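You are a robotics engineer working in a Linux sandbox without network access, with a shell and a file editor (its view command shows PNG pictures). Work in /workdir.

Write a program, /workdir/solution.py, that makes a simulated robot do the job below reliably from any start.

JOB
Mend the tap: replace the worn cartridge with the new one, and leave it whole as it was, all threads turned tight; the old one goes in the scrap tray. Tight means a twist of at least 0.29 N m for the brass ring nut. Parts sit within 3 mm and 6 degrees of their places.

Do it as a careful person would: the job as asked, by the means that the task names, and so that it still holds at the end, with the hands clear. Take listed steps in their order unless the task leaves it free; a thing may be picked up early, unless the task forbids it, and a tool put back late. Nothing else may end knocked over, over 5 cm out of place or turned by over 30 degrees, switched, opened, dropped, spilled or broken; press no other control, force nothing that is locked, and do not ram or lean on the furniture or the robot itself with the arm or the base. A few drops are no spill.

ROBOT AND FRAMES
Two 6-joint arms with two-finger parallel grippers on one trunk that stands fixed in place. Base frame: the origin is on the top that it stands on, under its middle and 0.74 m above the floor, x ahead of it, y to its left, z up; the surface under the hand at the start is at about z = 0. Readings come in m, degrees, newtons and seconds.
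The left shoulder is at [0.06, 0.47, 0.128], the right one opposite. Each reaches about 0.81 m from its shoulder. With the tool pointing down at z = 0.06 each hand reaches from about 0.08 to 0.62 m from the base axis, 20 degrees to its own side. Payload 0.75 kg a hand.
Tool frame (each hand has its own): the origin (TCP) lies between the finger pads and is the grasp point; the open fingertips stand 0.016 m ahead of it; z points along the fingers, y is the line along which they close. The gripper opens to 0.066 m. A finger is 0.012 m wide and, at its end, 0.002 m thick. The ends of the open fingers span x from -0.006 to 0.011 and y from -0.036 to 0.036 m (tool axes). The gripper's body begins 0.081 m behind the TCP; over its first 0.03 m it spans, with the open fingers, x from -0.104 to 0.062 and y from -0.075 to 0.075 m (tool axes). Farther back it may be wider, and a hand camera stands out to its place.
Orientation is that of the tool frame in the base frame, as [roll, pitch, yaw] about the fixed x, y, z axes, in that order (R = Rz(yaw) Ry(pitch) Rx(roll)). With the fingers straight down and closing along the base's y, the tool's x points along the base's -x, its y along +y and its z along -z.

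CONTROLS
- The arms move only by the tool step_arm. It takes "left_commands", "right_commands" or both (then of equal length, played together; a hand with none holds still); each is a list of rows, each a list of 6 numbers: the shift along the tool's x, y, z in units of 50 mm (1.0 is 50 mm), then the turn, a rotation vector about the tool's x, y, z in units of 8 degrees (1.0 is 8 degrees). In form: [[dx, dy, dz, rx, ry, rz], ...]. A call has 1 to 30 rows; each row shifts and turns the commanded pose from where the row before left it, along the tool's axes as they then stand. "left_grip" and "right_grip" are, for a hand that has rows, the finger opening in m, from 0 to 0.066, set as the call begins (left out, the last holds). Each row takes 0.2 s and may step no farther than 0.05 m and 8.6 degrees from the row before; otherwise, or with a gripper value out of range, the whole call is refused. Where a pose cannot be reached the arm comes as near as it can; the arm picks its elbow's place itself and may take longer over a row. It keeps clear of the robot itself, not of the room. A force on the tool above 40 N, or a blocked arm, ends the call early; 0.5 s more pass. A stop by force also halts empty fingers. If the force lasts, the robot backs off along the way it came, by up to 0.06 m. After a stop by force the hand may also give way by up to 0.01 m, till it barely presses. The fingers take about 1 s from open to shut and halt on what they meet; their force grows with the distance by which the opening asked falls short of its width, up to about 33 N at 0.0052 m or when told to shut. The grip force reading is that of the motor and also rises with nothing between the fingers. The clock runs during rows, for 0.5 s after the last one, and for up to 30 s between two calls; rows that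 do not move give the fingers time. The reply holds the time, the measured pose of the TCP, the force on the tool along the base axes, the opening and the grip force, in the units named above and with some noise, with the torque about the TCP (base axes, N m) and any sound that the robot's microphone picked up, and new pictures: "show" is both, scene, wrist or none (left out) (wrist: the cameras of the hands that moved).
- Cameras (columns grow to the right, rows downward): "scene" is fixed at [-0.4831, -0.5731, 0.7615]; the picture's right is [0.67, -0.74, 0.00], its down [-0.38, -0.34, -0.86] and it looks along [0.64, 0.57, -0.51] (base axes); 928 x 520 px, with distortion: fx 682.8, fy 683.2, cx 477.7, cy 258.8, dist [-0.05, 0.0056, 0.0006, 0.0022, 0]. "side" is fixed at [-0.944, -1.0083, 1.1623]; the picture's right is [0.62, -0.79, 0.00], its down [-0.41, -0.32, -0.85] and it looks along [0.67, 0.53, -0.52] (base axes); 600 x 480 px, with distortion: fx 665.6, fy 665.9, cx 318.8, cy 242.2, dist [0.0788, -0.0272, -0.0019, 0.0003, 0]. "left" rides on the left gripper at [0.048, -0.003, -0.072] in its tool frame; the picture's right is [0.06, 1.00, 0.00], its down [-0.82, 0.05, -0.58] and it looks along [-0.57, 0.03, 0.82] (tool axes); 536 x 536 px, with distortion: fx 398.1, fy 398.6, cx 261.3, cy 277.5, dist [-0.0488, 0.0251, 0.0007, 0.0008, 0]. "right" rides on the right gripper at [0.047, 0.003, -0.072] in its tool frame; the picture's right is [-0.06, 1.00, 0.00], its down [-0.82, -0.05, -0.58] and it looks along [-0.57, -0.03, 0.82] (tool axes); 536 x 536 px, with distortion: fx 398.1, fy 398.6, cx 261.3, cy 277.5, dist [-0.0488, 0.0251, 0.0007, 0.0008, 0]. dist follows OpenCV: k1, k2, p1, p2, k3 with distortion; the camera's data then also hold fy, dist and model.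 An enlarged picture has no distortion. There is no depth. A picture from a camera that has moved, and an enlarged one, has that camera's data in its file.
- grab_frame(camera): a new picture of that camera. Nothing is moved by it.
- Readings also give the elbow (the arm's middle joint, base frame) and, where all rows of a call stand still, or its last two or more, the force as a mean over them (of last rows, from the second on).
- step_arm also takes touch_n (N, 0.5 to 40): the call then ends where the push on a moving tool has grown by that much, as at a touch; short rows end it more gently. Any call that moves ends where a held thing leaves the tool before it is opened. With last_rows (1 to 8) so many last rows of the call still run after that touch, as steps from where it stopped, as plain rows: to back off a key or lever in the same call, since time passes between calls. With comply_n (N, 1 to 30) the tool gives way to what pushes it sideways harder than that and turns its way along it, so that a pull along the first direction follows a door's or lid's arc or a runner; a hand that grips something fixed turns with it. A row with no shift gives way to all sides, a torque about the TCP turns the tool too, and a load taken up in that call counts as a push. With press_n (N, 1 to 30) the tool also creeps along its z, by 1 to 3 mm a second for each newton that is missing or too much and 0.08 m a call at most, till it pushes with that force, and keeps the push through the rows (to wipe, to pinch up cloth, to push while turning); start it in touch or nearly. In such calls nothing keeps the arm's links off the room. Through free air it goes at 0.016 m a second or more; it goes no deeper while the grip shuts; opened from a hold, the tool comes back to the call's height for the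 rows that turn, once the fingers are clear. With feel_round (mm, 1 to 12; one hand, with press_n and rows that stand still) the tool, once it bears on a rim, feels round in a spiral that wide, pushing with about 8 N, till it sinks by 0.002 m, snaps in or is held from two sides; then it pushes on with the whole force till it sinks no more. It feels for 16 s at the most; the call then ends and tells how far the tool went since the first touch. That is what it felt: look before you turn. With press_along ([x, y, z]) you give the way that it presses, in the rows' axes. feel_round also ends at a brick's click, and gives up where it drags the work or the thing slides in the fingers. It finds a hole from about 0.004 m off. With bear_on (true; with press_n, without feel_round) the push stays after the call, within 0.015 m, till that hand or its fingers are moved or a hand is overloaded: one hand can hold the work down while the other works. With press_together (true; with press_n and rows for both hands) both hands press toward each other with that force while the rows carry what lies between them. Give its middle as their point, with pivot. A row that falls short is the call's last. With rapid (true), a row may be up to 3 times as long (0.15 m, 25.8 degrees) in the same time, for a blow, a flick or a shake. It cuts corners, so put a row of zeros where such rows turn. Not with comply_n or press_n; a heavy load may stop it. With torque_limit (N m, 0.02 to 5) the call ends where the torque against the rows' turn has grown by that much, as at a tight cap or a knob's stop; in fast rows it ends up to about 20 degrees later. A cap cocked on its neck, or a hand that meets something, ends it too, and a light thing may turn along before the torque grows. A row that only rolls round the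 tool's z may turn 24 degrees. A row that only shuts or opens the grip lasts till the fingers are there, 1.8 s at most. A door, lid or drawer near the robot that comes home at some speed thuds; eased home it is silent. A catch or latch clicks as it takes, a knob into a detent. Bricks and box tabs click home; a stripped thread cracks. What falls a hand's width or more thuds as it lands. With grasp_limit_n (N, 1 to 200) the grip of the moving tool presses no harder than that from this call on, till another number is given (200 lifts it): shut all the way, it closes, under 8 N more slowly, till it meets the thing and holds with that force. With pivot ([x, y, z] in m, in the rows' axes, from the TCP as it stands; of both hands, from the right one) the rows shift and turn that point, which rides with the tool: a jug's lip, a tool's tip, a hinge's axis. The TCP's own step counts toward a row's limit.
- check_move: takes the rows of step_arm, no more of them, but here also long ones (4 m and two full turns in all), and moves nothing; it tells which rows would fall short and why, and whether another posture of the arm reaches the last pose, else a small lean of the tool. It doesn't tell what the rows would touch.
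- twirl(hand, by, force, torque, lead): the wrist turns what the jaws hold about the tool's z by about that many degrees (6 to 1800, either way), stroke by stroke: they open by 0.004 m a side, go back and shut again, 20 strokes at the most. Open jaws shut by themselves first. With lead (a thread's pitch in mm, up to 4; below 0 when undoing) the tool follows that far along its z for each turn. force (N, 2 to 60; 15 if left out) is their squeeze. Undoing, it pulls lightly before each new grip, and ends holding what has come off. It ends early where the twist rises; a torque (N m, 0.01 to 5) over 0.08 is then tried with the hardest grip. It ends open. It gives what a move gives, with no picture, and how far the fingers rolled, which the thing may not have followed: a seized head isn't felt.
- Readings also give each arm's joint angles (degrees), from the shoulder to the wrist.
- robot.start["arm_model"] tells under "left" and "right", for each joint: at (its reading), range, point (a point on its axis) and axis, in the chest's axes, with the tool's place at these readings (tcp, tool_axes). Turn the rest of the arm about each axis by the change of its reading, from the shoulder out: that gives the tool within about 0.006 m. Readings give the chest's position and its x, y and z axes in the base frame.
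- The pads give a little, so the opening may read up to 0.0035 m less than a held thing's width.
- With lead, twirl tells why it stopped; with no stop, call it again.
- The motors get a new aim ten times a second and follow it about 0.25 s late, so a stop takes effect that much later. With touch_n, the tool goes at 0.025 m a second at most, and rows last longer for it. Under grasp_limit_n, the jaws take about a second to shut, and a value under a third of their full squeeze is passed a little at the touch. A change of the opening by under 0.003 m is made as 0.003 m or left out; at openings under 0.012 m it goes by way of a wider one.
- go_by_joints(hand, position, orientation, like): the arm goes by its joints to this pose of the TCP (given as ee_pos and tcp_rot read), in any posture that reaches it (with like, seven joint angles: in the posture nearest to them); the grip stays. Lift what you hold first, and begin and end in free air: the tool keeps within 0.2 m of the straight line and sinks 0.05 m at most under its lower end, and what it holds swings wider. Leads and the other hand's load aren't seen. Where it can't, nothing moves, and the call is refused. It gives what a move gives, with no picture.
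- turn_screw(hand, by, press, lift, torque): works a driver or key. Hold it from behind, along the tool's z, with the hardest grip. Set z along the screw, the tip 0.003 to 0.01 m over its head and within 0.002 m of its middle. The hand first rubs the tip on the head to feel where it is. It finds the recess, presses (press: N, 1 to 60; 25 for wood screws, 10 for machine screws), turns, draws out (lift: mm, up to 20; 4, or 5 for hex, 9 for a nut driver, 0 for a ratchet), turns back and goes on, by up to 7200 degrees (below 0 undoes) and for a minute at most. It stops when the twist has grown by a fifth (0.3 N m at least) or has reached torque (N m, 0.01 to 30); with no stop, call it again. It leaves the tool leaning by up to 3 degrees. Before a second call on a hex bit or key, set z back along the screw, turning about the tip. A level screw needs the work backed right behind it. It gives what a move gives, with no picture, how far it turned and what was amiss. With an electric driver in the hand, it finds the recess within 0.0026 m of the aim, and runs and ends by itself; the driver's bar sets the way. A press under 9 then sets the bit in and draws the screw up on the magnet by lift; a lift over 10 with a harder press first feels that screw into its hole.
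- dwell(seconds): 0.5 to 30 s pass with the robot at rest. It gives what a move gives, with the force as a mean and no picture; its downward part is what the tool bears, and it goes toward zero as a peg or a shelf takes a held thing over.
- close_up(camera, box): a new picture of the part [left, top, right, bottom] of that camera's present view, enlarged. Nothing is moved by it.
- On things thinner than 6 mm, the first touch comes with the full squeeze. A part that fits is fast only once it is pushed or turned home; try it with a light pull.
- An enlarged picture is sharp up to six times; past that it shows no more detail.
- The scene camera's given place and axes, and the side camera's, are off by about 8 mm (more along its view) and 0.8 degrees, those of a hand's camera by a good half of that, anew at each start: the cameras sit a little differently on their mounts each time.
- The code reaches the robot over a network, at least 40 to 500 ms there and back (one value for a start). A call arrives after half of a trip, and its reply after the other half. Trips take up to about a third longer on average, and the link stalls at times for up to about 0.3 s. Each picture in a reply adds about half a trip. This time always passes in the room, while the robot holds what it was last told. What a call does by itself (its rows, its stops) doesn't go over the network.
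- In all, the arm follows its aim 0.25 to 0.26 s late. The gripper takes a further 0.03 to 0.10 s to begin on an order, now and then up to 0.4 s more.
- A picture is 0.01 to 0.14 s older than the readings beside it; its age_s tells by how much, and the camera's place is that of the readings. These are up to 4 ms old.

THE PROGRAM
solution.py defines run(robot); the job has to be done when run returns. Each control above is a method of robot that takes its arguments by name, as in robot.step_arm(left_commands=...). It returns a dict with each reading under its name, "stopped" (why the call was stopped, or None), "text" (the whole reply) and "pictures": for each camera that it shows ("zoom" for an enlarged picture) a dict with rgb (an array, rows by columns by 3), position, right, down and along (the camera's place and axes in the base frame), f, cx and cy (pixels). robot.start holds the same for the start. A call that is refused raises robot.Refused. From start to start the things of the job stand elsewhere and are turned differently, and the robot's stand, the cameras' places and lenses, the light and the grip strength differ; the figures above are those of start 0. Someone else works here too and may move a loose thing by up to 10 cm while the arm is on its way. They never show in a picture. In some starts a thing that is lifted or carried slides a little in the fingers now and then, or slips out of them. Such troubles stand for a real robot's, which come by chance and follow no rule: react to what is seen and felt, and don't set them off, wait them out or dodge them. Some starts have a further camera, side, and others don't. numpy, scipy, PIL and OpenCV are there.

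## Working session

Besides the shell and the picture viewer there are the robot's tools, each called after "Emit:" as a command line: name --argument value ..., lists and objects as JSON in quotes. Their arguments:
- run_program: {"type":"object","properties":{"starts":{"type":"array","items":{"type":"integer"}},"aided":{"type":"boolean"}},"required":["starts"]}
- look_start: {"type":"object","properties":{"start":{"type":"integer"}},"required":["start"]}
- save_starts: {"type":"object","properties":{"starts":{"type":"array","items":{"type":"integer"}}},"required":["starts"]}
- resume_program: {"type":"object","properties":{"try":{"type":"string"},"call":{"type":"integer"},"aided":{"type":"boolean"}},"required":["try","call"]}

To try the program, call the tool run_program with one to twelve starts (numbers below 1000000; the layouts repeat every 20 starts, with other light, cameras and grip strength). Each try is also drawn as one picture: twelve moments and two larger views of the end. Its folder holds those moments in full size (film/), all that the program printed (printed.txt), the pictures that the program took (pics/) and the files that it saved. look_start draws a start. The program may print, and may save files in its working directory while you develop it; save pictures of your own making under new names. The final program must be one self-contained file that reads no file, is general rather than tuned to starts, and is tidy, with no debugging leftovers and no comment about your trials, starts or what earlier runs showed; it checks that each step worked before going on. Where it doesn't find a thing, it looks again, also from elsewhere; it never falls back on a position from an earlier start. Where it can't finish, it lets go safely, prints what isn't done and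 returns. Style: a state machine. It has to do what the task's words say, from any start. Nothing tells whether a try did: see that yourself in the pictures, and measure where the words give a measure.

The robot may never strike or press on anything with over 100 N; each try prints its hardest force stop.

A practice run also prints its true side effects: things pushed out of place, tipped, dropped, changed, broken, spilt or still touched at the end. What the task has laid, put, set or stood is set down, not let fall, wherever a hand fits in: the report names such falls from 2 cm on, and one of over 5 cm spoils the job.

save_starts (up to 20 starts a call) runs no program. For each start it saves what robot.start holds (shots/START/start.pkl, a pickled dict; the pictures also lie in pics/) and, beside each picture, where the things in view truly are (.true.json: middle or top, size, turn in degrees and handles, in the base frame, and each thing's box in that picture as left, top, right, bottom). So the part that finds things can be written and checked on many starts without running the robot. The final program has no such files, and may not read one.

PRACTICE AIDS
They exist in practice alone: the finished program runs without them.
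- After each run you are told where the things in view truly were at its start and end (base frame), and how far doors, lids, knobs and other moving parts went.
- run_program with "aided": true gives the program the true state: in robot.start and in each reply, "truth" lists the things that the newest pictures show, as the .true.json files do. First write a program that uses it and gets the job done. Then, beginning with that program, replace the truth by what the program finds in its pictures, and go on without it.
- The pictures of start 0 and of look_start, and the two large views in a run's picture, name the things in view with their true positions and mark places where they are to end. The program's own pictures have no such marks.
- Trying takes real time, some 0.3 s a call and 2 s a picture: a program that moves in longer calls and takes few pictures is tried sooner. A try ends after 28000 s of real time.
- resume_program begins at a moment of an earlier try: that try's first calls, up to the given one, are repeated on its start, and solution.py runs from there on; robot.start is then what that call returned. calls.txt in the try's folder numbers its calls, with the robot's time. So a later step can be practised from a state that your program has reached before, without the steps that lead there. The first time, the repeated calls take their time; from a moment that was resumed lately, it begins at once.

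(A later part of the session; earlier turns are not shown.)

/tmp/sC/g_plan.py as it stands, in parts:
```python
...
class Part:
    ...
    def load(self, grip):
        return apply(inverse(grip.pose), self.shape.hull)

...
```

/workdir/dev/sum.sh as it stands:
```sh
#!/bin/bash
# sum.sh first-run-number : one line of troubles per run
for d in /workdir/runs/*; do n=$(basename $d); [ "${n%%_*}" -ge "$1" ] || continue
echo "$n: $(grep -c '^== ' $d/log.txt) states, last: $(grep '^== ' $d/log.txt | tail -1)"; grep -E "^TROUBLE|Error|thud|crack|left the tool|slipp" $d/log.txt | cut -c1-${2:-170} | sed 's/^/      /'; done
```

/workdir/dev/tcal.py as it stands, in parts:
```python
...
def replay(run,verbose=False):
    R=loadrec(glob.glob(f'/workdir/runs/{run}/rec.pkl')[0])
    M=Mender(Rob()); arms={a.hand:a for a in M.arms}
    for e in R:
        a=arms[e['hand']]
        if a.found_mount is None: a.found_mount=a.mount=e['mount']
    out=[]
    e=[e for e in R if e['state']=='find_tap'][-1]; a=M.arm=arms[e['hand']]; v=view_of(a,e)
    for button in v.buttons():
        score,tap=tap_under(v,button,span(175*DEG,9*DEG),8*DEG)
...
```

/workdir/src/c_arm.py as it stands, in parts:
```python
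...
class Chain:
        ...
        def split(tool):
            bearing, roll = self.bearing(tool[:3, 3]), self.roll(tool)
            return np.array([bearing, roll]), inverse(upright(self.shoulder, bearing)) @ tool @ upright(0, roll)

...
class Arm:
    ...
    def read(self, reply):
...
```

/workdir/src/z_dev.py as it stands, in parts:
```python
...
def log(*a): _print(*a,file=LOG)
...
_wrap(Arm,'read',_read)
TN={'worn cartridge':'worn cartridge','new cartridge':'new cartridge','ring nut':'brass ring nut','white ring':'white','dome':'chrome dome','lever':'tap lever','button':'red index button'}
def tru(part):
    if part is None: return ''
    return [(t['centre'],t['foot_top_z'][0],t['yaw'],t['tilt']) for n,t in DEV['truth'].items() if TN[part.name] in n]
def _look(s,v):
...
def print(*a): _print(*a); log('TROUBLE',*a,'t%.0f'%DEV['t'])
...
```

View /workdir/runs/030_start35/film.png

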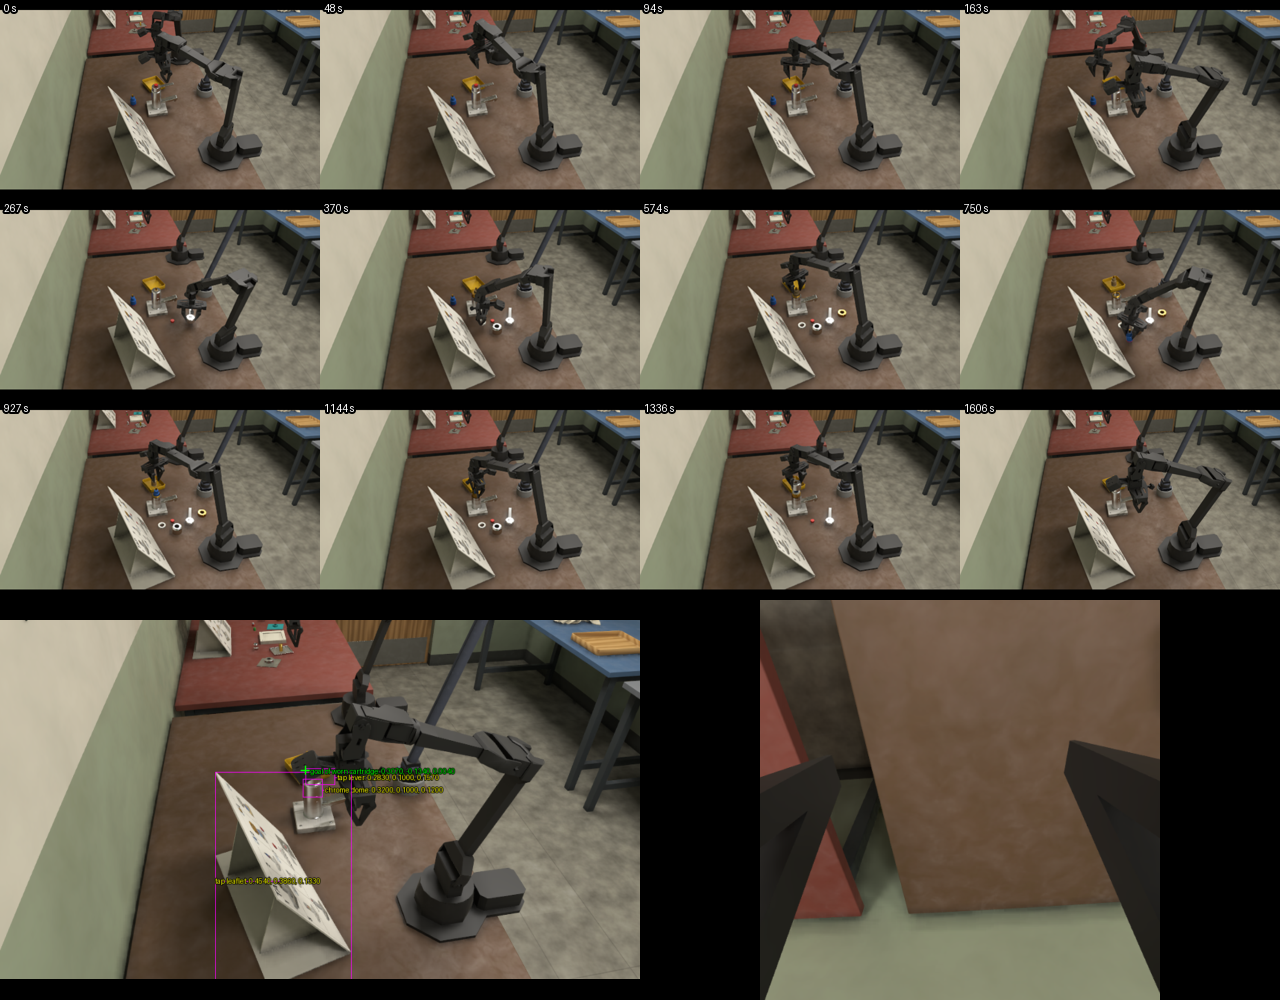

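```bash
cd /workdir; ls runs/030_start35/film; sed -n '/== put_on dome/,/== inspect dome/p' runs/030_start35/log.txt | cut -c1-150; sed -n '/== lay_down button/,/== take_off lever/p' runs/030_start32/log.txt | grep -v "step" | cut -c1-170 | head -70
```

```text
00_0s.png
01_48s.png
02_94s.png
03_163s.png
04_267s.png
05_370s.png
06_574s.png
07_750s.png
08_927s.png
09_1144s.png
10_1336s.png
11_1606s.png
== put_on dome t1311 cpu35
    travel left [ 10.5   7.  207.3] tilt[ 0.8 -0.8] hd-60 t1318
    held#82 0.85  d [ 0.  -0.1  0.9] [0.2 0.2 0. ] tilt 1 [([0.33, 0.107, 0.195], 0.175, -96.0, 1)]
    settle [ -0.9   1.1 196.3] tilt[ 0.3 -0. ] hd-60 miss [-0.4  0.3  0. ]
      step [  0.1  -0.1 195.3] tilt[ 0.5 -0.4] hd-60 load 0.0 F 1.8 w53.2
      step [ -0.3   0.2 192.3] tilt[ 0.4 -0.3] hd-60 load 0.0 F 2.0 w53.2
      step [  0.1  -0.  188.6] tilt[ 0.5 -0.4] hd-60 load 0.2 F 2.1 w53.2
      step [ -0.    0.3 184.6] tilt[ 0.4 -0.3] hd-60 load 0.3 F 2.1 w53.2
      step [ -0.4   0.4 182.8] tilt[ 0.2 -0.4] hd-60 load 0.3 F 2.1 w53.2
      step [  0.5   0.7 179.4] tilt[ 0.5 -0.2] hd-60 load 0.3 F 0.5 w53.2
      step [  0.3  -0.1 177.7] tilt[ 0.4 -0.5] hd-60 load 0.0 F 1.9 w53.2
      step [  0.3   0.4 176.1] tilt[ 0.4 -0.4] hd-60 load 0.1 F 2.1 w53.2
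      step [ -0.2   0.6 173.7] tilt[ 0.3 -0.3] hd-60 load 0.4 F 2.1 w53.2
      step [  0.1   0.3 172.9] tilt[ 0.4 -0.4] hd-60 load 0.3 F 2.1 w53.2
      step [  0.    0.3 171.9] tilt[ 0.4 -0.4] hd-60 load 0.3 F 2.3 w53.2
      step [ -0.1   0.1 169.6] tilt[ 0.4 -0.5] hd-60 load 0.5 F 2.0 w53.2
      step [ -0.1   0.6 167.2] tilt[ 0.4 -0.4] hd-60 load 0.3 F 2.1 w53.2
      step [  0.    0.4 166.8] tilt[ 0.4 -0.4] hd-60 load 0.3 F 2.2 w53.2
      step [ -0.1   0.9 163.7] tilt[ 0.3 -0.3] hd-60 load 1.3 F 2.0 w53.2
      step [ -0.2   0.7 162.6] tilt[ 0.3 -0.3] hd-60 load 0.2 F 2.1 w53.2
      step [  0.2   0.4 162. ] tilt[ 0.4 -0.4] hd-60 load 0.4 F 2.2 w53.2
      step [  0.2   0.3 161.6] tilt[ 0.4 -0.4] hd-60 load 0.4 F 2.1 w53.2
      step [ -0.1   0.7 158.1] tilt[ 0.4 -0.3] hd-60 load 1.4 F 1.8 w53.2
      step [  0.2   0.4 157.5] tilt[ 0.4 -0.3] hd-60 load 0.1 F 1.9 w53.2
      step [  0.1   0.5 157.1] tilt[ 0.4 -0.3] hd-60 load 0.1 F 1.4 w53.2
      step [  0.1   0.4 155.9] tilt[ 0.4 -0.4] hd-60 load 1.1 F 1.9 w53.2
      step [ -0.    0.5 155.5] tilt[ 0.4 -0.3] hd-60 load 0.1 F 2.1 w53.2
      step [  0.3   0.4 155.1] tilt[ 0.4 -0.3] hd-60 load 1.1 F 2.1 w53.2
      step [  0.1   0.8 151.9] tilt[ 0.3 -0.3] hd-60 load 2.1 F 2.6 w53.2
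      step [  0.2   0.7 151.4] tilt[ 0.4 -0.3] hd-60 load 0.8 F 2.3 w53.2
      step [  0.3   0.4 149.8] tilt[ 0.4 -0.4] hd-60 load 1.8 F 2.2 w53.2
      step [  0.3   0.5 149.5] tilt[ 0.4 -0.3] hd-60 load 0.4 F 1.7 w53.2
      step [  0.6   0.1 147.8] tilt[ 0.4 -0.4] hd-60 load 1.4 F 2.1 w53.2
      step [  0.6   0.2 147.5] tilt[ 0.4 -0.3] hd-60 load 0.3 F 1.3 w53.2
      step [  0.5   0.2 147.1] tilt[ 0.4 -0.3] hd-60 load 1.3 F 1.7 w53.2
      step [  0.1   0.7 144.4] tilt[ 0.3 -0.3] hd-60 load 2.3 F 2.2 w53.2
      step [  0.2   0.3 143.7] tilt[ 0.4 -0.3] hd-60 load 0.5 F 2.4 w53.2
      step [  0.3   0.6 142.3] tilt[ 0.4 -0.3] hd-60 load 0.6 F 2.0 w53.2
      step [  0.3   0.4 141.6] tilt[ 0.4 -0.3] hd-60 load 0.2 F 1.9 w53.2
      step [  0.2   0.5 140.9] tilt[ 0.4 -0.3] hd-60 load 0.1 F 1.9 w53.2
      step [  0.2   0.5 140.5] tilt[ 0.4 -0.3] hd-60 load 0.1 F 1.7 w53.2
      step [  0.2   0.4 138.7] tilt[ 0.4 -0.4] hd-60 load 1.1 F 2.1 w53.2
      step [  0.3   0.2 138.2] tilt[ 0.4 -0.4] hd-60 load 0.3 F 2.3 w53.2
      step [  0.5   0.2 137.4] tilt[ 0.5 -0.5] hd-60 load 1.3 F 2.4 w53.2
      step [  0.    0.6 135.4] tilt[ 0.4 -0.3] hd-60 load 0.6 F 1.9 w53.2
      step [  0.2   0.4 134.9] tilt[ 0.4 -0.4] hd-60 load 0.1 F 1.4 w53.2
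      step [  0.2   0.5 132.9] tilt[ 0.5 -0.4] hd-60 load 1.1 F 2.9 w53.2
      step [  0.4  -0.1 133. ] tilt[ 0.6 -0.7] hd-60 load 1.1 F 10.1 w53.2
    push to 127.3 (7,) left 5.7 [  0.4  -0.1 133. ] tilt[ 0.6 -0.7] hd-60 F 10.1 held [  1.   -1.1 100.7] tilt[-0.4  0.6] hd120
      step [  0.1   0.2 133.1] tilt[ 0.5 -0.5] hd-60 load 4.3 F 3.5 w53.2
      step [  0.    0.3 133. ] tilt[ 0.5 -0.4] hd-60 load 5.3 F 8.9 w53.2
      step [  0.    0.3 133. ] tilt[ 0.5 -0.4] hd-60 load 7.1 F 11.2 w53.2
      step [ -0.1   0.4 133. ] tilt[ 0.3 -0.5] hd-60 load 9.4 F 12.3 w53.2
      step [ -0.2   0.3 132.9] tilt[ 0.4 -0.4] hd-60 load 10.5 F 13.0 w53.2
      step [ -0.2   0.4 132.9] tilt[ 0.5 -0.4] hd-60 load 11.5 F 13.8 w53.2
      step [ -0.2   0.4 132.9] tilt[ 0.5 -0.4] hd-60 load 12.5 F 13.7 w53.2
      step [ -0.2   0.4 132.9] tilt[ 0.4 -0.3] hd-60 load 13.5 F 15.2 w53.2
    ! t1412 None ['heard: snap']
      step [  0.4   0.3 131.6] tilt[ 0.3 -0.5] hd-60 load 14.5 F 16.6 w53.2
    push to 127.3 (18, 'snap', 0.002) left 4.3 [  0.4   0.3 131.6] tilt[ 0.3 -0.5] hd-60 F 16.6 held [ 0.9 -0.7 99.3] tilt[-0.   0.4] hd120
      step [  0.3   0.3 131.7] tilt[ 0.3 -0.4] hd-60 load 0.0 F -4.4 w53.2
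      step [  0.3   0.3 131.7] tilt[ 0.3 -0.4] hd-60 load 0.0 F -3.8 w53.2
    grip 66 -> 66.1 0.0
== inspect dome t1420 cpu36
== lay_down button t191 cpu20
  PLACE left [230.  270.   28.5] lean 0 (x-0.00 y+0.00) tilt 0 cpu21
    ! t196 stopped in row 8 (left hand): the held thing left the tool; the commanded pose is now the measured one ['heard: thud', 'stopped in row 8 (left hand): the held 
    FORGET [  2.5   7.5 -10.7   0.1   2.3 -43.5] [54.8 -2.5 91.7 -3.2 92.3 40.4]
TROUBLE lay_down: the left arm was stopped: stopped in row 8 (left hand): the held thing left the tool; the commanded pose is now the measured one t196
== recover button t196 cpu21
    grip 0 -> 0.0 19.2
    grip 22 -> 22.1 0.0
== find button t203 cpu21
    travel left [-34.8  76.5 238.4] tilt[-0.   0.2] hd-54 t206
    strays#35 [array([252.9, 245.1]), array([ 358.6, -575.3])]
    travel left [-71.4  91.6 163.7] tilt[-0.2  0.1] hd6 t210
    travel left [-55.5 140.  166.2] tilt[0.4 0.1] hd-49 t214
    travel left [-10.5 150.4 166.1] tilt[-0.1 -0.1] hd-104 t218
  MADE OUT [36, 37, 38] 84 0.61 [252.2 245.1  13.7] tilt 180 cpu 3 [([0.248, 0.251, 0.008], 0)]
== take_off lever t218 cpu24
== lay_down button t1455 cpu41
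  PLACE left [237.  291.9  22.7] lean 50 (x-0.76 y+0.01) tilt 96 cpu42
    travel left [-38.  154.2  45.9] tilt[-42.4 -12. ] hd-164 t1468
    held#90 0.53  d [-0.3  0.1  2.7] [0.  0.6 0.8] tilt 94 [([0.218, 0.299, 0.034], 0.018, -72.0, 87)]
    settle [-37.9 149.6  38. ] tilt[-41.8 -11.5] hd-164 miss [-0.1  2.  -1.9]
    push to 2.9 (4,) left 19.8 [-36.8 148.8  22.7] tilt[-41.5 -11.8] hd-164 F 13.8 held [-36.6 149.   12. ] tilt[-54.9 -15.4] hd104
    grip 42 -> 42.3 0.1
== find button t1488 cpu42
    travel left [-93.6 135.8 169.9] tilt[0.8 0.9] hd10 t1497
    travel left [-84.8 182.9 167.1] tilt[-0.1  0.5] hd-45 t1501
    travel left [-35.8 199.4 164.7] tilt[-0.2  0.4] hd-101 t1505
  MADE OUT [91, 92, 93] 84 0.80 [224.3 288.6  10.7] tilt 90 cpu 3 [([0.219, 0.294, 0.011], 90)]
== pick_up button t1505 cpu46
  WAY left grip 27 lean 48 (x-0.74 y+0.00) from tilt 90 cpu46
    travel left [ -4.5 162.1  50. ] tilt[-40.2 -12.8] hd-165 t1514
    part#94 0.96 d [-0.8  1.4  0.3] [-0.  -0.  -0.6] at [-59.4 143.7  11. ] tilt[55.7 13.6] hd104 tilt 90 [([0.219, 0.294, 0.011], -0.004, -74.0, 90)]
    settle [-21.5 153.8  39.5] tilt[-41.4 -10.2] hd-166 miss [-0.4  0.7 -0.3]
    part#95 0.95 d [ 0.6 -0.1  0.1] [0.  0.  0.8] at [-58.8 143.6  11.2] tilt[55.5 14.4] hd105 tilt 90 [([0.219, 0.294, 0.011], -0.004, -74.0, 90)]
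    settle [-20.9 152.7  39.8] tilt[-41.3 -10.9] hd-165 miss [-0.3 -0.8 -0.1]
    settle [-27.6 151.6  33.4] tilt[-41.3 -10.6] hd-166 miss [-0.8 -0.3 -0.8]
    settle [-40.9 147.7  20.2] tilt[-41.3 -10.9] hd-165 miss [ 0.3 -0.4 -0.5]
    grip 0 -> 20.4 28.9
    held#96 0.92  d [-0.2  0.1  0.1] [-0.  -0.1 -0.2] tilt 90 [([0.22, 0.293, 0.04], 0.025, -75.0, 90)]
== lay_down button t1536 cpu46
  PLACE left [222.3 258.4  18.1] lean 42 (x+0.67 y-0.00) tilt 0 cpu47
    travel left [-55.4 109.2  43.7] tilt[-10.1 -37.5] hd75 t1547
    held#97 0.82  d [ 0.3  0.1 -0.6] [-0.  -0.2 -0.3] tilt 0 [([0.212, 0.249, 0.035], 0.026, -162.0, 0)]
    settle [-53.1 112.8  35.2] tilt[ -9.7 -37.2] hd75 miss [-0.5 -1.2  1. ]
    push to -2.8 (4,) left 19.6 [-52.  111.5  16.9] tilt[ -9.1 -38.1] hd76 F 15.1 held [-54.1 102.8  -0.2] tilt[-0.2  1. ] hd-14
    grip 42 -> 42.6 0.0
    part#98 0.99 d [ 0.2  0.8 -0.5] [-0. -0.  1.] at [-55.2 101.2  -0.3] tilt[0. 0.] hd-14 tilt 0 [([0.215, 0.248, 0.008], 0.0, -160.0, 0)]
== pick_up button t1567 cpu47
  WAY left grip 0 lean 0 (x-0.00 y-0.00) from tilt 0 cpu47
    travel left [-48.2 102.1  71.6] tilt[0.6 2.1] hd92 t1571
    part#99 0.96 d [-0.2 -2.4  1.7] [-0. -0.  1.] at [-55.6  98.    1.9] tilt[0. 0.] hd-89 tilt 0 [([0.215, 0.248, 0.008], 0.0, -160.0, 0)]
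    settle [-54.5  98.4  53.6] tilt[0.4 0. ] hd91 miss [1.1 0.4 1.2]
    part#100 0.96 d [-0.  -0.1 -0.4] [ 0.   0.  -0.2] at [-55.7  97.9   1.6] tilt[0. 0.] hd-89 tilt 0 [([0.215, 0.248, 0.008], 0.0, -160.0, 0)]
    settle [-54.5  98.4  53.6] tilt[0.4 0. ] hd91 miss [1.2 0.5 1.5]
    settle [-55.   98.6  46.7] tilt[-0.  0.] hd91 miss [ 0.7  0.6 -0.4]
    settle [-55.7  97.7  27.8] tilt[-0.  -0.1] hd91 miss [-0.  -0.2  0.7]
    grip 0 -> 20.4 28.8
    held#101 1.00  d [-0.3  0.1  1.6] [-0.   0.2 -0.1] tilt 1 [([0.217, 0.247, 0.039], 0.031, -160.0, 1)]
== put_on button t1588 cpu47
    travel left [  2.3   4.6 210.3] tilt[-0.1 -0.3] hd-60 t1597
    held#102 0.98  d [-0.1  0.   1.3] [0.  0.1 0. ] tilt 0 [([0.273, 0.154, 0.191], 0.182, 48.0, 0)]
    settle [ -0.3   0.7 202.5] tilt[-0.2 -0.3] hd-60 miss [0.  0.1 0.7]
    ! t1613 None ['heard: snap']
    push to 182.8 (7,) left 5.0 [ -0.5   0.5 187.8] tilt[ 0.4 -0.4] hd-60 F 14.6 held [  0.1  -0.2 160. ] tilt[-0.4  0.3] hd120
    push to 182.8 (18, 'snap', 0.002) left 5.0 [ -0.5   0.5 187.8] tilt[ 0.4 -0.4] hd-60 F 14.6 held [  0.1  -0.2 160. ] tilt[-0.4  0.3] hd120
    grip 42 -> 42.3 0.1
== inspect button t1623 cpu48
    part#103 0.54 d [ 0.7 -1.   4.3] [0.  0.  0.1] at [  0.7  -1.  164.3] tilt[0. 0.] hd0 tilt 0 [([0.27, 0.15, 0.168], 0.16, 48.0, 0)]
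== finish  t1623 cpu48
    travel left [ 10.4 326.1 331.1] tilt[-0.2  0.3] hd1 t1629
```

Emit:
run_program --starts '[39,40,41,42,43,44,45]' --aided true

```text
start 39: the program ran to its end; ended at 1396 s after 770 calls; force stops 0; side effects: none; picture: runs/031_start39/film.png
truly, at the start (base frame, m): new cartridge middle [0.235, 0.031, 0.038], turned 77.0 degrees; chrome dome middle [0.32, 0.1, 0.12], turned -90.0 degrees; tap lever middle [0.283, 0.1, 0.157], turned -90.0 degrees; red index button middle [0.32, 0.1, 0.168], turned -90.0 degrees; scrap tray top [0.376, -0.16, 0.004], turned -68.0 degrees; scrap tray middle [0.376, -0.16, 0.015], turned -68.0 degrees; tap leaflet middle [0.472, 0.461, 0.133], turned -73.0 degrees
truly, at the end (base frame, m): new cartridge middle [0.32, 0.1, 0.12], turned 105.0 degrees; chrome dome middle [0.32, 0.1, 0.12], turned 29.0 degrees; tap lever middle [0.283, 0.1, 0.157], turned -90.0 degrees; red index button middle [0.32, 0.1, 0.168], turned -89.0 degrees; worn cartridge middle [0.369, -0.161, 0.042], turned -163.0 degrees; scrap tray top [0.376, -0.16, 0.004], turned -68.0 degrees; tap leaflet middle [0.472, 0.461, 0.133], turned -73.0 degrees
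The tap is mended and the worn cartridge is in the scrap tray.

start 40: the program ran to its end; ended at 1219 s after 789 calls; force stops 0; side effects: none; picture: runs/031_start40/film.png
truly, at the start (base frame, m): new cartridge middle [0.138, 0.089, 0.038], turned 42.0 degrees; chrome dome middle [0.27, 0.15, 0.12], turned -90.0 degrees; tap lever middle [0.233, 0.15, 0.157], turned -90.0 degrees; red index button middle [0.27, 0.15, 0.168], turned -90.0 degrees; scrap tray top [0.293, -0.181, 0.004], turned -101.0 degrees; tap leaflet middle [0.479, 0.342, 0.133], turned -95.0 degrees; scrap tray middle [0.293, -0.181, 0.015], turned -101.0 degrees
truly, at the end (base frame, m): new cartridge middle [0.27, 0.15, 0.12], turned 86.0 degrees; chrome dome middle [0.27, 0.15, 0.12], turned -92.0 degrees; tap lever middle [0.233, 0.151, 0.157], turned -91.0 degrees; red index button middle [0.27, 0.15, 0.168], turned -90.0 degrees; scrap tray top [0.293, -0.181, 0.004], turned -101.0 degrees; tap leaflet middle [0.479, 0.342, 0.133], turned -95.0 degrees; scrap tray middle [0.293, -0.181, 0.015], turned -101.0 degrees
The tap is mended and the worn cartridge is in the scrap tray.

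start 41: the program ran to its end; ended at 1162 s after 752 calls; force stops 0; side effects: none; picture: runs/031_start41/film.png
truly, at the start (base frame, m): new cartridge middle [0.26, -0.007, 0.038], turned -89.0 degrees; chrome dome middle [0.32, 0.1, 0.12], turned -90.0 degrees; tap lever middle [0.283, 0.1, 0.157], turned -90.0 degrees; red index button middle [0.32, 0.1, 0.168], turned -90.0 degrees; scrap tray top [0.173, -0.117, 0.004], turned -77.0 degrees; scrap tray middle [0.173, -0.117, 0.015], turned -77.0 degrees; tap leaflet middle [0.563, 0.433, 0.133], turned -105.0 degrees
truly, at the end (base frame, m): new cartridge middle [0.32, 0.1, 0.12], turned -67.0 degrees; chrome dome middle [0.32, 0.1, 0.12], turned -91.0 degrees; tap lever middle [0.283, 0.101, 0.157], turned -91.0 degrees; red index button middle [0.32, 0.1, 0.168], turned -90.0 degrees; worn cartridge middle [0.172, -0.122, 0.042], turned -136.0 degrees; scrap tray top [0.173, -0.117, 0.004], turned -77.0 degrees; tap leaflet middle [0.563, 0.433, 0.133], turned -105.0 degrees
The tap is mended and the worn cartridge is in the scrap tray.

start 42: the program ran to its end; ended at 1328 s after 791 calls; force stops 0; side effects: none; picture: runs/031_start42/film.png
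truly, at the start (base frame, m): new cartridge middle [0.397, -0.054, 0.038], turned -160.0 degrees; chrome dome middle [0.27, 0.05, 0.12], turned -90.0 degrees; tap lever middle [0.233, 0.05, 0.157], turned -90.0 degrees; red index button middle [0.27, 0.05, 0.168], turned -90.0 degrees; scrap tray top [0.163, -0.151, 0.004], turned -65.0 degrees; tap leaflet middle [0.449, 0.35, 0.133], turned -98.0 degrees; scrap tray middle [0.163, -0.151, 0.015], turned -65.0 degrees
truly, at the end (base frame, m): chrome dome middle [0.27, 0.05, 0.12], turned -92.0 degrees; tap lever middle [0.233, 0.051, 0.157], turned -92.0 degrees; red index button middle [0.27, 0.05, 0.168], turned -90.0 degrees; worn cartridge middle [0.163, -0.155, 0.042], turned -136.0 degrees; scrap tray top [0.163, -0.151, 0.004], turned -65.0 degrees; tap leaflet middle [0.449, 0.35, 0.133], turned -98.0 degrees
The tap is mended and the worn cartridge is in the scrap tray.

start 43: the program ran to its end; ended at 1544 s after 900 calls; force stops 0; side effects: none; picture: runs/031_start43/film.png
truly, at the start (base frame, m): new cartridge middle [0.271, -0.081, 0.038], turned 117.0 degrees; chrome dome middle [0.27, 0.05, 0.12], turned -90.0 degrees; tap lever middle [0.233, 0.05, 0.157], turned -90.0 degrees; red index button middle [0.27, 0.05, 0.168], turned -90.0 degrees; scrap tray top [0.141, -0.13, 0.004], turned -79.0 degrees; scrap tray middle [0.141, -0.13, 0.015], turned -79.0 degrees; tap leaflet middle [0.502, 0.395, 0.133], turned -89.0 degrees
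truly, at the end (base frame, m): new cartridge middle [0.27, 0.05, 0.12], turned 67.0 degrees; chrome dome middle [0.27, 0.05, 0.12], turned -92.0 degrees; tap lever middle [0.233, 0.051, 0.157], turned -92.0 degrees; red index button middle [0.27, 0.05, 0.168], turned -90.0 degrees; worn cartridge middle [0.14, -0.133, 0.042], turned 29.0 degrees; scrap tray top [0.141, -0.13, 0.004], turned -79.0 degrees; tap leaflet middle [0.502, 0.395, 0.133], turned -89.0 degrees
The tap is mended and the worn cartridge is in the scrap tray.

start 44: the program ran to its end; ended at 1203 s after 756 calls; force stops 0; side effects: none; picture: runs/031_start44/film.png
truly, at the start (base frame, m): new cartridge middle [0.425, -0.004, 0.038], turned 91.0 degrees; chrome dome middle [0.32, 0.1, 0.12], turned -90.0 degrees; tap lever middle [0.283, 0.1, 0.157], turned -90.0 degrees; red index button middle [0.32, 0.1, 0.168], turned -90.0 degrees; scrap tray top [0.211, -0.121, 0.004], turned -111.0 degrees; scrap tray middle [0.211, -0.121, 0.015], turned -111.0 degrees; tap leaflet middle [0.494, 0.382, 0.133], turned -81.0 degrees
truly, at the end (base frame, m): new cartridge middle [0.32, 0.1, 0.12], turned 106.0 degrees; chrome dome middle [0.32, 0.1, 0.12], turned -92.0 degrees; tap lever middle [0.283, 0.1, 0.157], turned -91.0 degrees; red index button middle [0.32, 0.1, 0.168], turned -91.0 degrees; worn cartridge middle [0.209, -0.123, 0.042], turned -131.0 degrees; scrap tray top [0.211, -0.121, 0.004], turned -111.0 degrees; tap leaflet middle [0.494, 0.382, 0.133], turned -81.0 degrees
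The tap is mended and the worn cartridge is in the scrap tray.

start 45: the program ran to its end; ended at 1383 s after 758 calls; force stops 0; side effects: none; picture: runs/031_start45/film.png
truly, at the start (base frame, m): new cartridge middle [0.134, 0.126, 0.038], turned -129.0 degrees; chrome dome middle [0.27, 0.15, 0.12], turned -90.0 degrees; tap lever middle [0.233, 0.15, 0.157], turned -90.0 degrees; red index button middle [0.27, 0.15, 0.168], turned -90.0 degrees; scrap tray top [0.342, -0.087, 0.004], turned -85.0 degrees; tap leaflet middle [0.467, 0.474, 0.133], turned -96.0 degrees
truly, at the end (base frame, m): new cartridge middle [0.27, 0.15, 0.12], turned -59.0 degrees; chrome dome middle [0.27, 0.15, 0.12], turned -89.0 degrees; tap lever middle [0.233, 0.15, 0.157], turned -90.0 degrees; red index button middle [0.27, 0.15, 0.168], turned -90.0 degrees; worn cartridge middle [0.34, -0.089, 0.042], turned -117.0 degrees; scrap tray top [0.342, -0.087, 0.004], turned -85.0 degrees; tap leaflet middle [0.467, 0.474, 0.133], turned -96.0 degrees
put_on: the left arm was stopped: stopped in row 4 (left hand): the held thing left the tool; the commanded pose is now the measured one
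The tap is mended and the worn cartridge is in the scrap tray.
```

```bash
cd /workdir; cat > dev/verdict.py <<'E'
# verdict.py first-run : last true heights of all parts, and margins from the log
import sys,glob,pickle,re
for d in sorted(glob.glob('/workdir/runs/*_start*')):
    n=d.split('/')[-1]
    if not int(sys.argv[1])<=int(n[:3])<=int(sys.argv[-1] if len(sys.argv)>2 else 999): continue
    T={}
    for e in pickle.load(open(d+'/rec.pkl','rb')):
        for t in e['truth'] or []:
            if 'centre' in t: T[t['name']]=t
    L=open(d+'/log.txt').read(); S=re.split(r'\n(?=== )',L)
    z=lambda k:next(('%.0f'%(t['foot_top_z'][0]*1e3) for m,t in T.items() if k in m),'-')
    tw=[re.findall(r'spin (\S+) \S+ T (\S+)',s) for s in S if s.startswith('== tighten')]
    tw=['%.2f-%.2f(%d)'%(abs(float(t[-1][1])),abs(float(t[0][1])),len(t)) for t in tw if t]
    ins=[re.findall(r'part#\d+ (\S+)',s)[0] for s in S if s.startswith('== inspect')]
    po=[(s.split()[2][0]+str(s.count('held#'))+('' if 'snap' in s.replace("'snap', 0","") or s.split()[2] in('ring','white','new') else '!')) for s in S if s.startswith('== put_on')]
    F=max(abs(float(x)) for x in re.findall(r' F (\S+)',L))
    print(n,'z',*[z(k) for k in('worn','new c','ring nut','white','dome','tap lever','button')],'| twist',*tw,'| inspect',*ins,'| put',*po,'| Fmax %.0f'%F,'home',sum(s.startswith('== press_home') for s in S))
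E
python3 dev/verdict.py 30; dev/sum.sh 31 | grep -v mended; grep -A12 TROUBLE runs/031_start45/log.txt | cut -c1-170 | head -30
```

```text
030_start29 z 4 82 103 123 100 140 160 | twist 0.52-0.00(6) | inspect 0.72 0.63 0.85 0.85 0.59 | put n1 r1 w1 d1 l1 b1 | Fmax 29 home 1
030_start30 z 4 82 103 123 100 140 160 | twist 0.59-0.04(6) | inspect 0.67 0.61 0.83 0.74 0.57 | put n1 r1 w1 d1 l2 b1 | Fmax 30 home 1
030_start32 z 4 82 103 123 100 140 160 | twist 0.55-0.03(5) | inspect 0.79 0.65 0.88 0.86 0.54 | put n1 r1 w1 d2 l2! b1 | Fmax 34 home 2
030_start33 z 4 82 103 123 100 140 160 | twist 0.54-0.04(4) | inspect 0.82 0.61 0.92 0.54 0.81 | put n1 r1 w1 d1 l1 b1 | Fmax 35 home 1
030_start35 z 4 82 103 123 100 140 160 | twist 0.55-0.03(10) | inspect 0.79 0.69 0.85 0.73 0.59 | put n1 r1 w1 d1 l2 b1 | Fmax 29 home 1
030_start36 z 4 82 103 123 100 140 160 | twist 0.52-0.01(6) | inspect 0.76 0.73 0.89 0.88 0.82 | put n1 r1 w1 d1 l1! b1 | Fmax 34 home 2
030_start38 z 4 82 103 123 100 140 160 | twist 0.51-0.01(4) | inspect 0.73 0.57 0.83 0.71 0.86 | put n1 r1 w1 d1 l1 b1 | Fmax 30 home 1
031_start39 z 4 82 103 123 100 140 160 | twist 0.50-0.00(6) | inspect 0.74 0.64 0.83 0.83 0.56 | put n1 r1 w1 d1 l1! b1 | Fmax 32 home 2
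031_start40 z 4 82 103 123 100 140 160 | twist 0.52-0.00(3) | inspect 0.75 0.56 0.85 0.88 0.55 | put n1 r1 w1 d1 l2! b1 | Fmax 30 home 2
031_start41 z 4 82 103 123 100 140 160 | twist 0.56-0.05(13) | inspect 0.70 0.63 0.94 0.85 0.55 | put n1 r1 w1 d1 l1! b1 | Fmax 31 home 2
031_start42 z 4 82 103 123 100 140 160 | twist 0.51-0.00(4) | inspect 0.72 0.60 0.87 0.74 0.53 | put n1 r1 w1 d1 l1 b1 | Fmax 30 home 1
031_start43 z 4 82 103 123 100 140 160 | twist 0.50-0.01(4) | inspect 0.75 0.47 0.86 0.59 0.61 | put n1 r1 w1 d3 l1 b1 | Fmax 33 home 1
031_start44 z 4 82 103 123 100 140 160 | twist 0.58-0.01(4) | inspect 0.81 0.62 0.90 0.70 0.49 | put n1 r1 w1 d1 l1 b1 | Fmax 29 home 1
031_start45 z 4 82 103 123 100 140 160 | twist 0.59-0.05(13) | inspect 0.69 0.62 0.85 0.80 0.46 | put n1 r1 w1 d1 l0! l3! b1 | Fmax 30 home 2
031_start39: 42 states, last: == finish  t1390 cpu38
031_start40: 43 states, last: == finish  t1214 cpu38
031_start41: 40 states, last: == finish  t1157 cpu35
031_start42: 42 states, last: == finish  t1322 cpu38
031_start43: 41 states, last: == finish  t1538 cpu41
031_start44: 41 states, last: == finish  t1198 cpu38
031_start45: 45 states, last: == finish  t1377 cpu44
          ! t1149 stopped in row 4 (left hand): the held thing left the tool; the commanded pose is now the measured one ['stopped in row 4 (left hand): the held thing left the
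      TROUBLE put_on: the left arm was stopped: stopped in row 4 (left hand): the held thing left the tool; the commanded pose is now the measured one t1149
TROUBLE put_on: the left arm was stopped: stopped in row 4 (left hand): the held thing left the tool; the commanded pose is now the measured one t1149
== recover lever t1149 cpu35
    grip 0 -> 0.0 23.5
    grip 22 -> 21.8 0.1
== find lever t1156 cpu35
    travel left [-155.3  164.1  239.7] tilt[0.  0.1] hd-70 t1159
    strays#82 [array([128.3, 270.7])]
    travel left [-191.4  138.1  163.4] tilt[-0.2  0.4] hd-15 t1163
    travel left [-160.2  172.9  166. ] tilt[-0.  -0.3] hd-71 t1167
    travel left [-114.7  164.9  162.6] tilt[0.2 0.5] hd-126 t1170
  MADE OUT [83, 84, 85] 180 0.66 [130.  269.6  14.5] tilt 0 cpu 6 [([0.137, 0.269, 0.017], 0)]
== pick_up lever t1170 cpu41
  WAY left grip 0 lean 0 (x-0.00 y+0.00) from tilt 0 cpu41
--
TROUBLE The tap is mended and the worn cartridge is in the scrap tray. t1383
```

```bash
cd /workdir; for r in 031_start43:dome 031_start45:lever 030_start30:lever 030_start32:lever 030_start32:dome 030_start35:lever 031_start40:lever; do echo "## $r"; sed -n "/== put_on ${r#*:}/,/== \(inspect\|press\)/p" runs/${r%:*}/log.txt | grep -E "held#|push|snap|settle" | tail -9 | cut -c1-175; done
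```

```text
## 031_start43:dome
    push to 128.5 (7,) left 26.9 [ -0.7   0.8 155.4] tilt[ 0.1 -0.4] hd-60 F 10.6 held [ -0.8   1.  121.9] tilt[ 0.1 -0.1] hd120
    held#83 0.66  d [-0.4  0.   0.8] [-0.   0.2 -0. ] tilt 0 [([0.268, 0.051, 0.186], 0.167, -91.0, 0)]
    settle [ -0.9   1.  197.9] tilt[ 0.  -0.1] hd-60 miss [-0.2 -0.   0.5]
    push to 128.4 (7,) left 14.4 [  0.5   0.3 142.7] tilt[ 0.3 -0.8] hd-60 F 12.1 held [  0.5   0.2 109.4] tilt[-0.2  0.6] hd120
    held#84 0.84  d [-1.8  0.1  0.4] [ 0.  -3.7  0.1] tilt 4 [([0.268, 0.052, 0.191], 0.168, -92.0, 5)]
    settle [  1.3  -2.8 196.9] tilt[-1.9  3.1] hd-60 miss [ 0.1 -0.4  0. ]
    push to 127.9 (7,) left 5.3 [  2.   -1.8 133.2] tilt[-1.7  2.8] hd-60 F 13.2 held [  1.6  -1.  100.3] tilt[-0.1  0.4] hd120
    ! t1406 None ['heard: snap']
    push to 127.9 (18, 'snap', 0.002) left 4.2 [  2.3  -1.4 132.1] tilt[-1.7  3.1] hd-60 F 20.7 held [ 1.9 -0.5 99.2] tilt[-0.1  0.1] hd120
## 031_start45:lever
    settle [  0.7   0.4 187.1] tilt[-0.3  0. ] hd-179 miss [0.3 0.3 0.3]
    push to 157.9 (7,) left 18.1 [  0.6  -0.2 175.9] tilt[-0.1 -0.1] hd-179 F 10.0 held [  0.3  -0.3 153.1] tilt[-0.2  0.1] hd-0
    held#90 0.78  d [-0.8  0.1  1.3] [-0.   0.3  1. ] tilt 0 [([0.235, 0.15, 0.186], 0.168, -90.0, 1)]
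    settle [  1.8   0.4 187. ] tilt[-0.4 -0. ] hd-180 miss [-0.1  0.3  0.2]
    push to 157.9 (7,) left 18.2 [  0.6  -0.2 176.1] tilt[-0.3 -0. ] hd-180 F 11.4 held [  0.2  -0.3 153.2] tilt[-0.  0.] hd-1
    held#91 0.81  d [-0.8  0.1  1.3] [0.  0.3 1. ] tilt 1 [([0.235, 0.15, 0.186], 0.168, -90.0, 1)]
    settle [ -1.5   0.5 187.9] tilt[-0.1 -0.3] hd-180 miss [-0.4  0.4  1. ]
    push to 157.9 (7,) left 5.2 [ -0.1  -0.2 163.1] tilt[-0.3 -0.2] hd-179 F 11.3 held [ -0.5  -0.3 140.2] tilt[-0.   0.2] hd-0
    push to 157.9 (18, 'snap', 0.002) left 5.0 [ -0.1  -0.2 162.9] tilt[-0.2 -0.2] hd-179 F 21.5 held [ -0.4  -0.3 140. ] tilt[-0.1  0.2] hd-0
## 030_start30:lever
    held#80 0.84  d [-0.4  0.1  0.5] [-0.   0.5 -0.2] tilt 1 [([0.03, 0.146, 0.191], 0.173, -91.0, 1)]
    settle [ -0.8   0.4 187.7] tilt[-0.5  0.1] hd179 miss [0.1 0.3 0.4]
    push to 158.3 (7,) left 18.3 [ -0.8  -0.5 176.6] tilt[-0.5 -0.3] hd180 F 12.4 held [  0.1  -0.7 153.3] tilt[-0.1  0.3] hd-0
    held#81 0.85  d [-0.4  0.   0.5] [ 0.   0.5 -0.2] tilt 0 [([0.034, 0.15, 0.186], 0.169, -90.0, 0)]
    settle [  0.8   0.2 187.7] tilt[-0.5 -0.1] hd179 miss [0.2 0.1 0.4]
    push to 158.3 (7,) left 5.2 [ -0.7  -0.1 163.5] tilt[-0.6 -0.3] hd179 F 11.9 held [  0.2  -0.3 140.2] tilt[0.1 0.2] hd-1
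    ! t1328 None ['heard: snap']
    push to 158.3 (18, 'snap', 0.002) left 4.1 [ -1.1   0.3 162.4] tilt[-0.7 -0.3] hd179 F 20.5 held [ -0.2   0.1 139.1] tilt[0.1 0.2] hd-1
## 030_start32:lever
    held#84 0.84  d [-0.9  0.1  0.3] [-0.  -0.3  0.6] tilt 0 [([0.241, 0.159, 0.19], 0.172, -91.0, 0)]
    settle [  0.6   0.1 187.1] tilt[0.3 0.2] hd-180 miss [-0.5  0.   0.3]
    push to 157.9 (7,) left 18.2 [  1.   -0.1 176.1] tilt[ 0.4 -0.1] hd-180 F 11.9 held [ -0.1  -0.2 153.2] tilt[-0.1  0.1] hd-1
    held#85 0.82  d [-0.8  0.1  0.3] [-0.1 -0.2  0.6] tilt 0 [([0.234, 0.15, 0.187], 0.17, -90.0, 0)]
    settle [  3.    0.4 187.4] tilt[ 0.2 -0.1] hd-180 miss [0.5 0.3 0.6]
    push to 157.8 (7,) left 5.3 [  0.8   0.3 163.2] tilt[ 0.4 -0.4] hd-180 F 13.5 held [ -0.3   0.  140.3] tilt[-0.2  0.5] hd-1
    push to 157.8 (18, 'snap', 0.002) left 5.2 [  0.9   0.2 163.1] tilt[ 0.1 -0.2] hd-180 F 19.1 held [ -0.3  -0.  140.2] tilt[0.1 0.3] hd-1
## 030_start32:dome
    held#78 0.86  d [-0.   0.2  0.8] [-0.1  0.1 -0.3] tilt 0 [([0.281, 0.156, 0.191], 0.171, -90.0, 1)]
    settle [ -0.    0.6 196.2] tilt[-0.1 -0.1] hd-60 miss [ 0.5 -0.  -0.2]
    push to 127.4 (7,) left 10.8 [ -0.3  -0.1 138.2] tilt[-0.1 -0.3] hd-61 F 13.7 held [  0.2  -0.8 105.8] tilt[-0.   0.2] hd120
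    held#79 0.89  d [0.8 0.1 1.8] [ 0.   2.3 -0.1] tilt 2 [([0.27, 0.149, 0.186], 0.165, -92.0, 2)]
    settle [ -1.2   2.1 196.5] tilt[ 1.2 -1.8] hd-60 miss [ 0.2 -0.2 -0.9]
    push to 128.4 (7,) left 6.2 [ -0.5   0.6 134.6] tilt[ 1.4 -2.4] hd-60 F 13.2 held [  0.3  -0.6 101.3] tilt[-0.3  0.4] hd120
    ! t1286 None ['heard: snap']
    push to 128.4 (18, 'snap', 0.002) left 5.2 [ -0.6   0.6 133.5] tilt[ 1.3 -2.3] hd-60 F 16.8 held [  0.1  -0.6 100.2] tilt[-0.1  0.3] hd120
## 030_start35:lever
    held#87 0.85  d [ 0.1  0.2 -4.3] [ 0.   0.  -0.4] tilt 1 [([0.292, 0.111, 0.197], 0.18, -90.0, 0)]
    settle [ -0.4   0.8 182.7] tilt[-0.1  0.1] hd179 miss [-0.3  0.6  0.2]
    push to 153.5 (7,) left 17.6 [  0.   -0.3 171.1] tilt[ 0.1 -0.5] hd179 F 8.7 held [  0.2  -0.7 152.6] tilt[-0.2  0.5] hd-1
    held#88 0.87  d [ 0.   0.2 -4.3] [ 0.   0.  -0.4] tilt 0 [([0.284, 0.099, 0.187], 0.17, -91.0, 0)]
    settle [  2.   -0.3 183.1] tilt[ 0.2 -0.2] hd179 miss [ 0.6 -0.5  0.5]
    push to 153.5 (7,) left 4.5 [ -0.   0. 158.] tilt[ 0.1 -0.3] hd179 F 10.2 held [  0.1  -0.3 139.5] tilt[-0.1  0.3] hd-1
    ! t1526 None ['heard: snap']
    push to 153.5 (18, 'snap', 0.002) left 2.4 [ -0.3  -0.3 155.9] tilt[-0.2  0.1] hd179 F 18.6 held [ -0.3  -0.5 137.4] tilt[ 0.2 -0.1] hd-1
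## 031_start40:lever
    held#89 0.67  d [-0.3  0.  -0.3] [0.1 0.1 0.3] tilt 0 [([0.241, 0.162, 0.194], 0.177, -91.0, 0)]
    settle [  0.8  -0.1 186.2] tilt[ 0.1 -0.1] hd179 miss [ 0.  -0.1  0.3]
    push to 156.9 (7,) left 18.0 [  0.6   0.1 174.9] tilt[ 0.1 -0.3] hd179 F 10.8 held [ -0.2   0.  153. ] tilt[-0.2  0.2] hd-1
    held#90 0.66  d [-0.2  0.  -0.3] [0.1 0.1 0.3] tilt 0 [([0.235, 0.151, 0.188], 0.171, -91.0, 0)]
    settle [  1.9   0.2 185.6] tilt[-0.2  0.1] hd179 miss [-0.4  0.1 -0.3]
    push to 156.8 (7,) left 5.0 [  0.1   0.5 161.8] tilt[ 0.  -0.2] hd179 F 12.6 held [ -0.6   0.4 140. ] tilt[-0.1  0.1] hd-1
    push to 156.8 (18, 'snap', 0.002) left 4.9 [  0.2   0.3 161.7] tilt[-0.1  0. ] hd179 F 18.7 held [ -0.6   0.3 139.9] tilt[-0.  -0.1] hd-1
```

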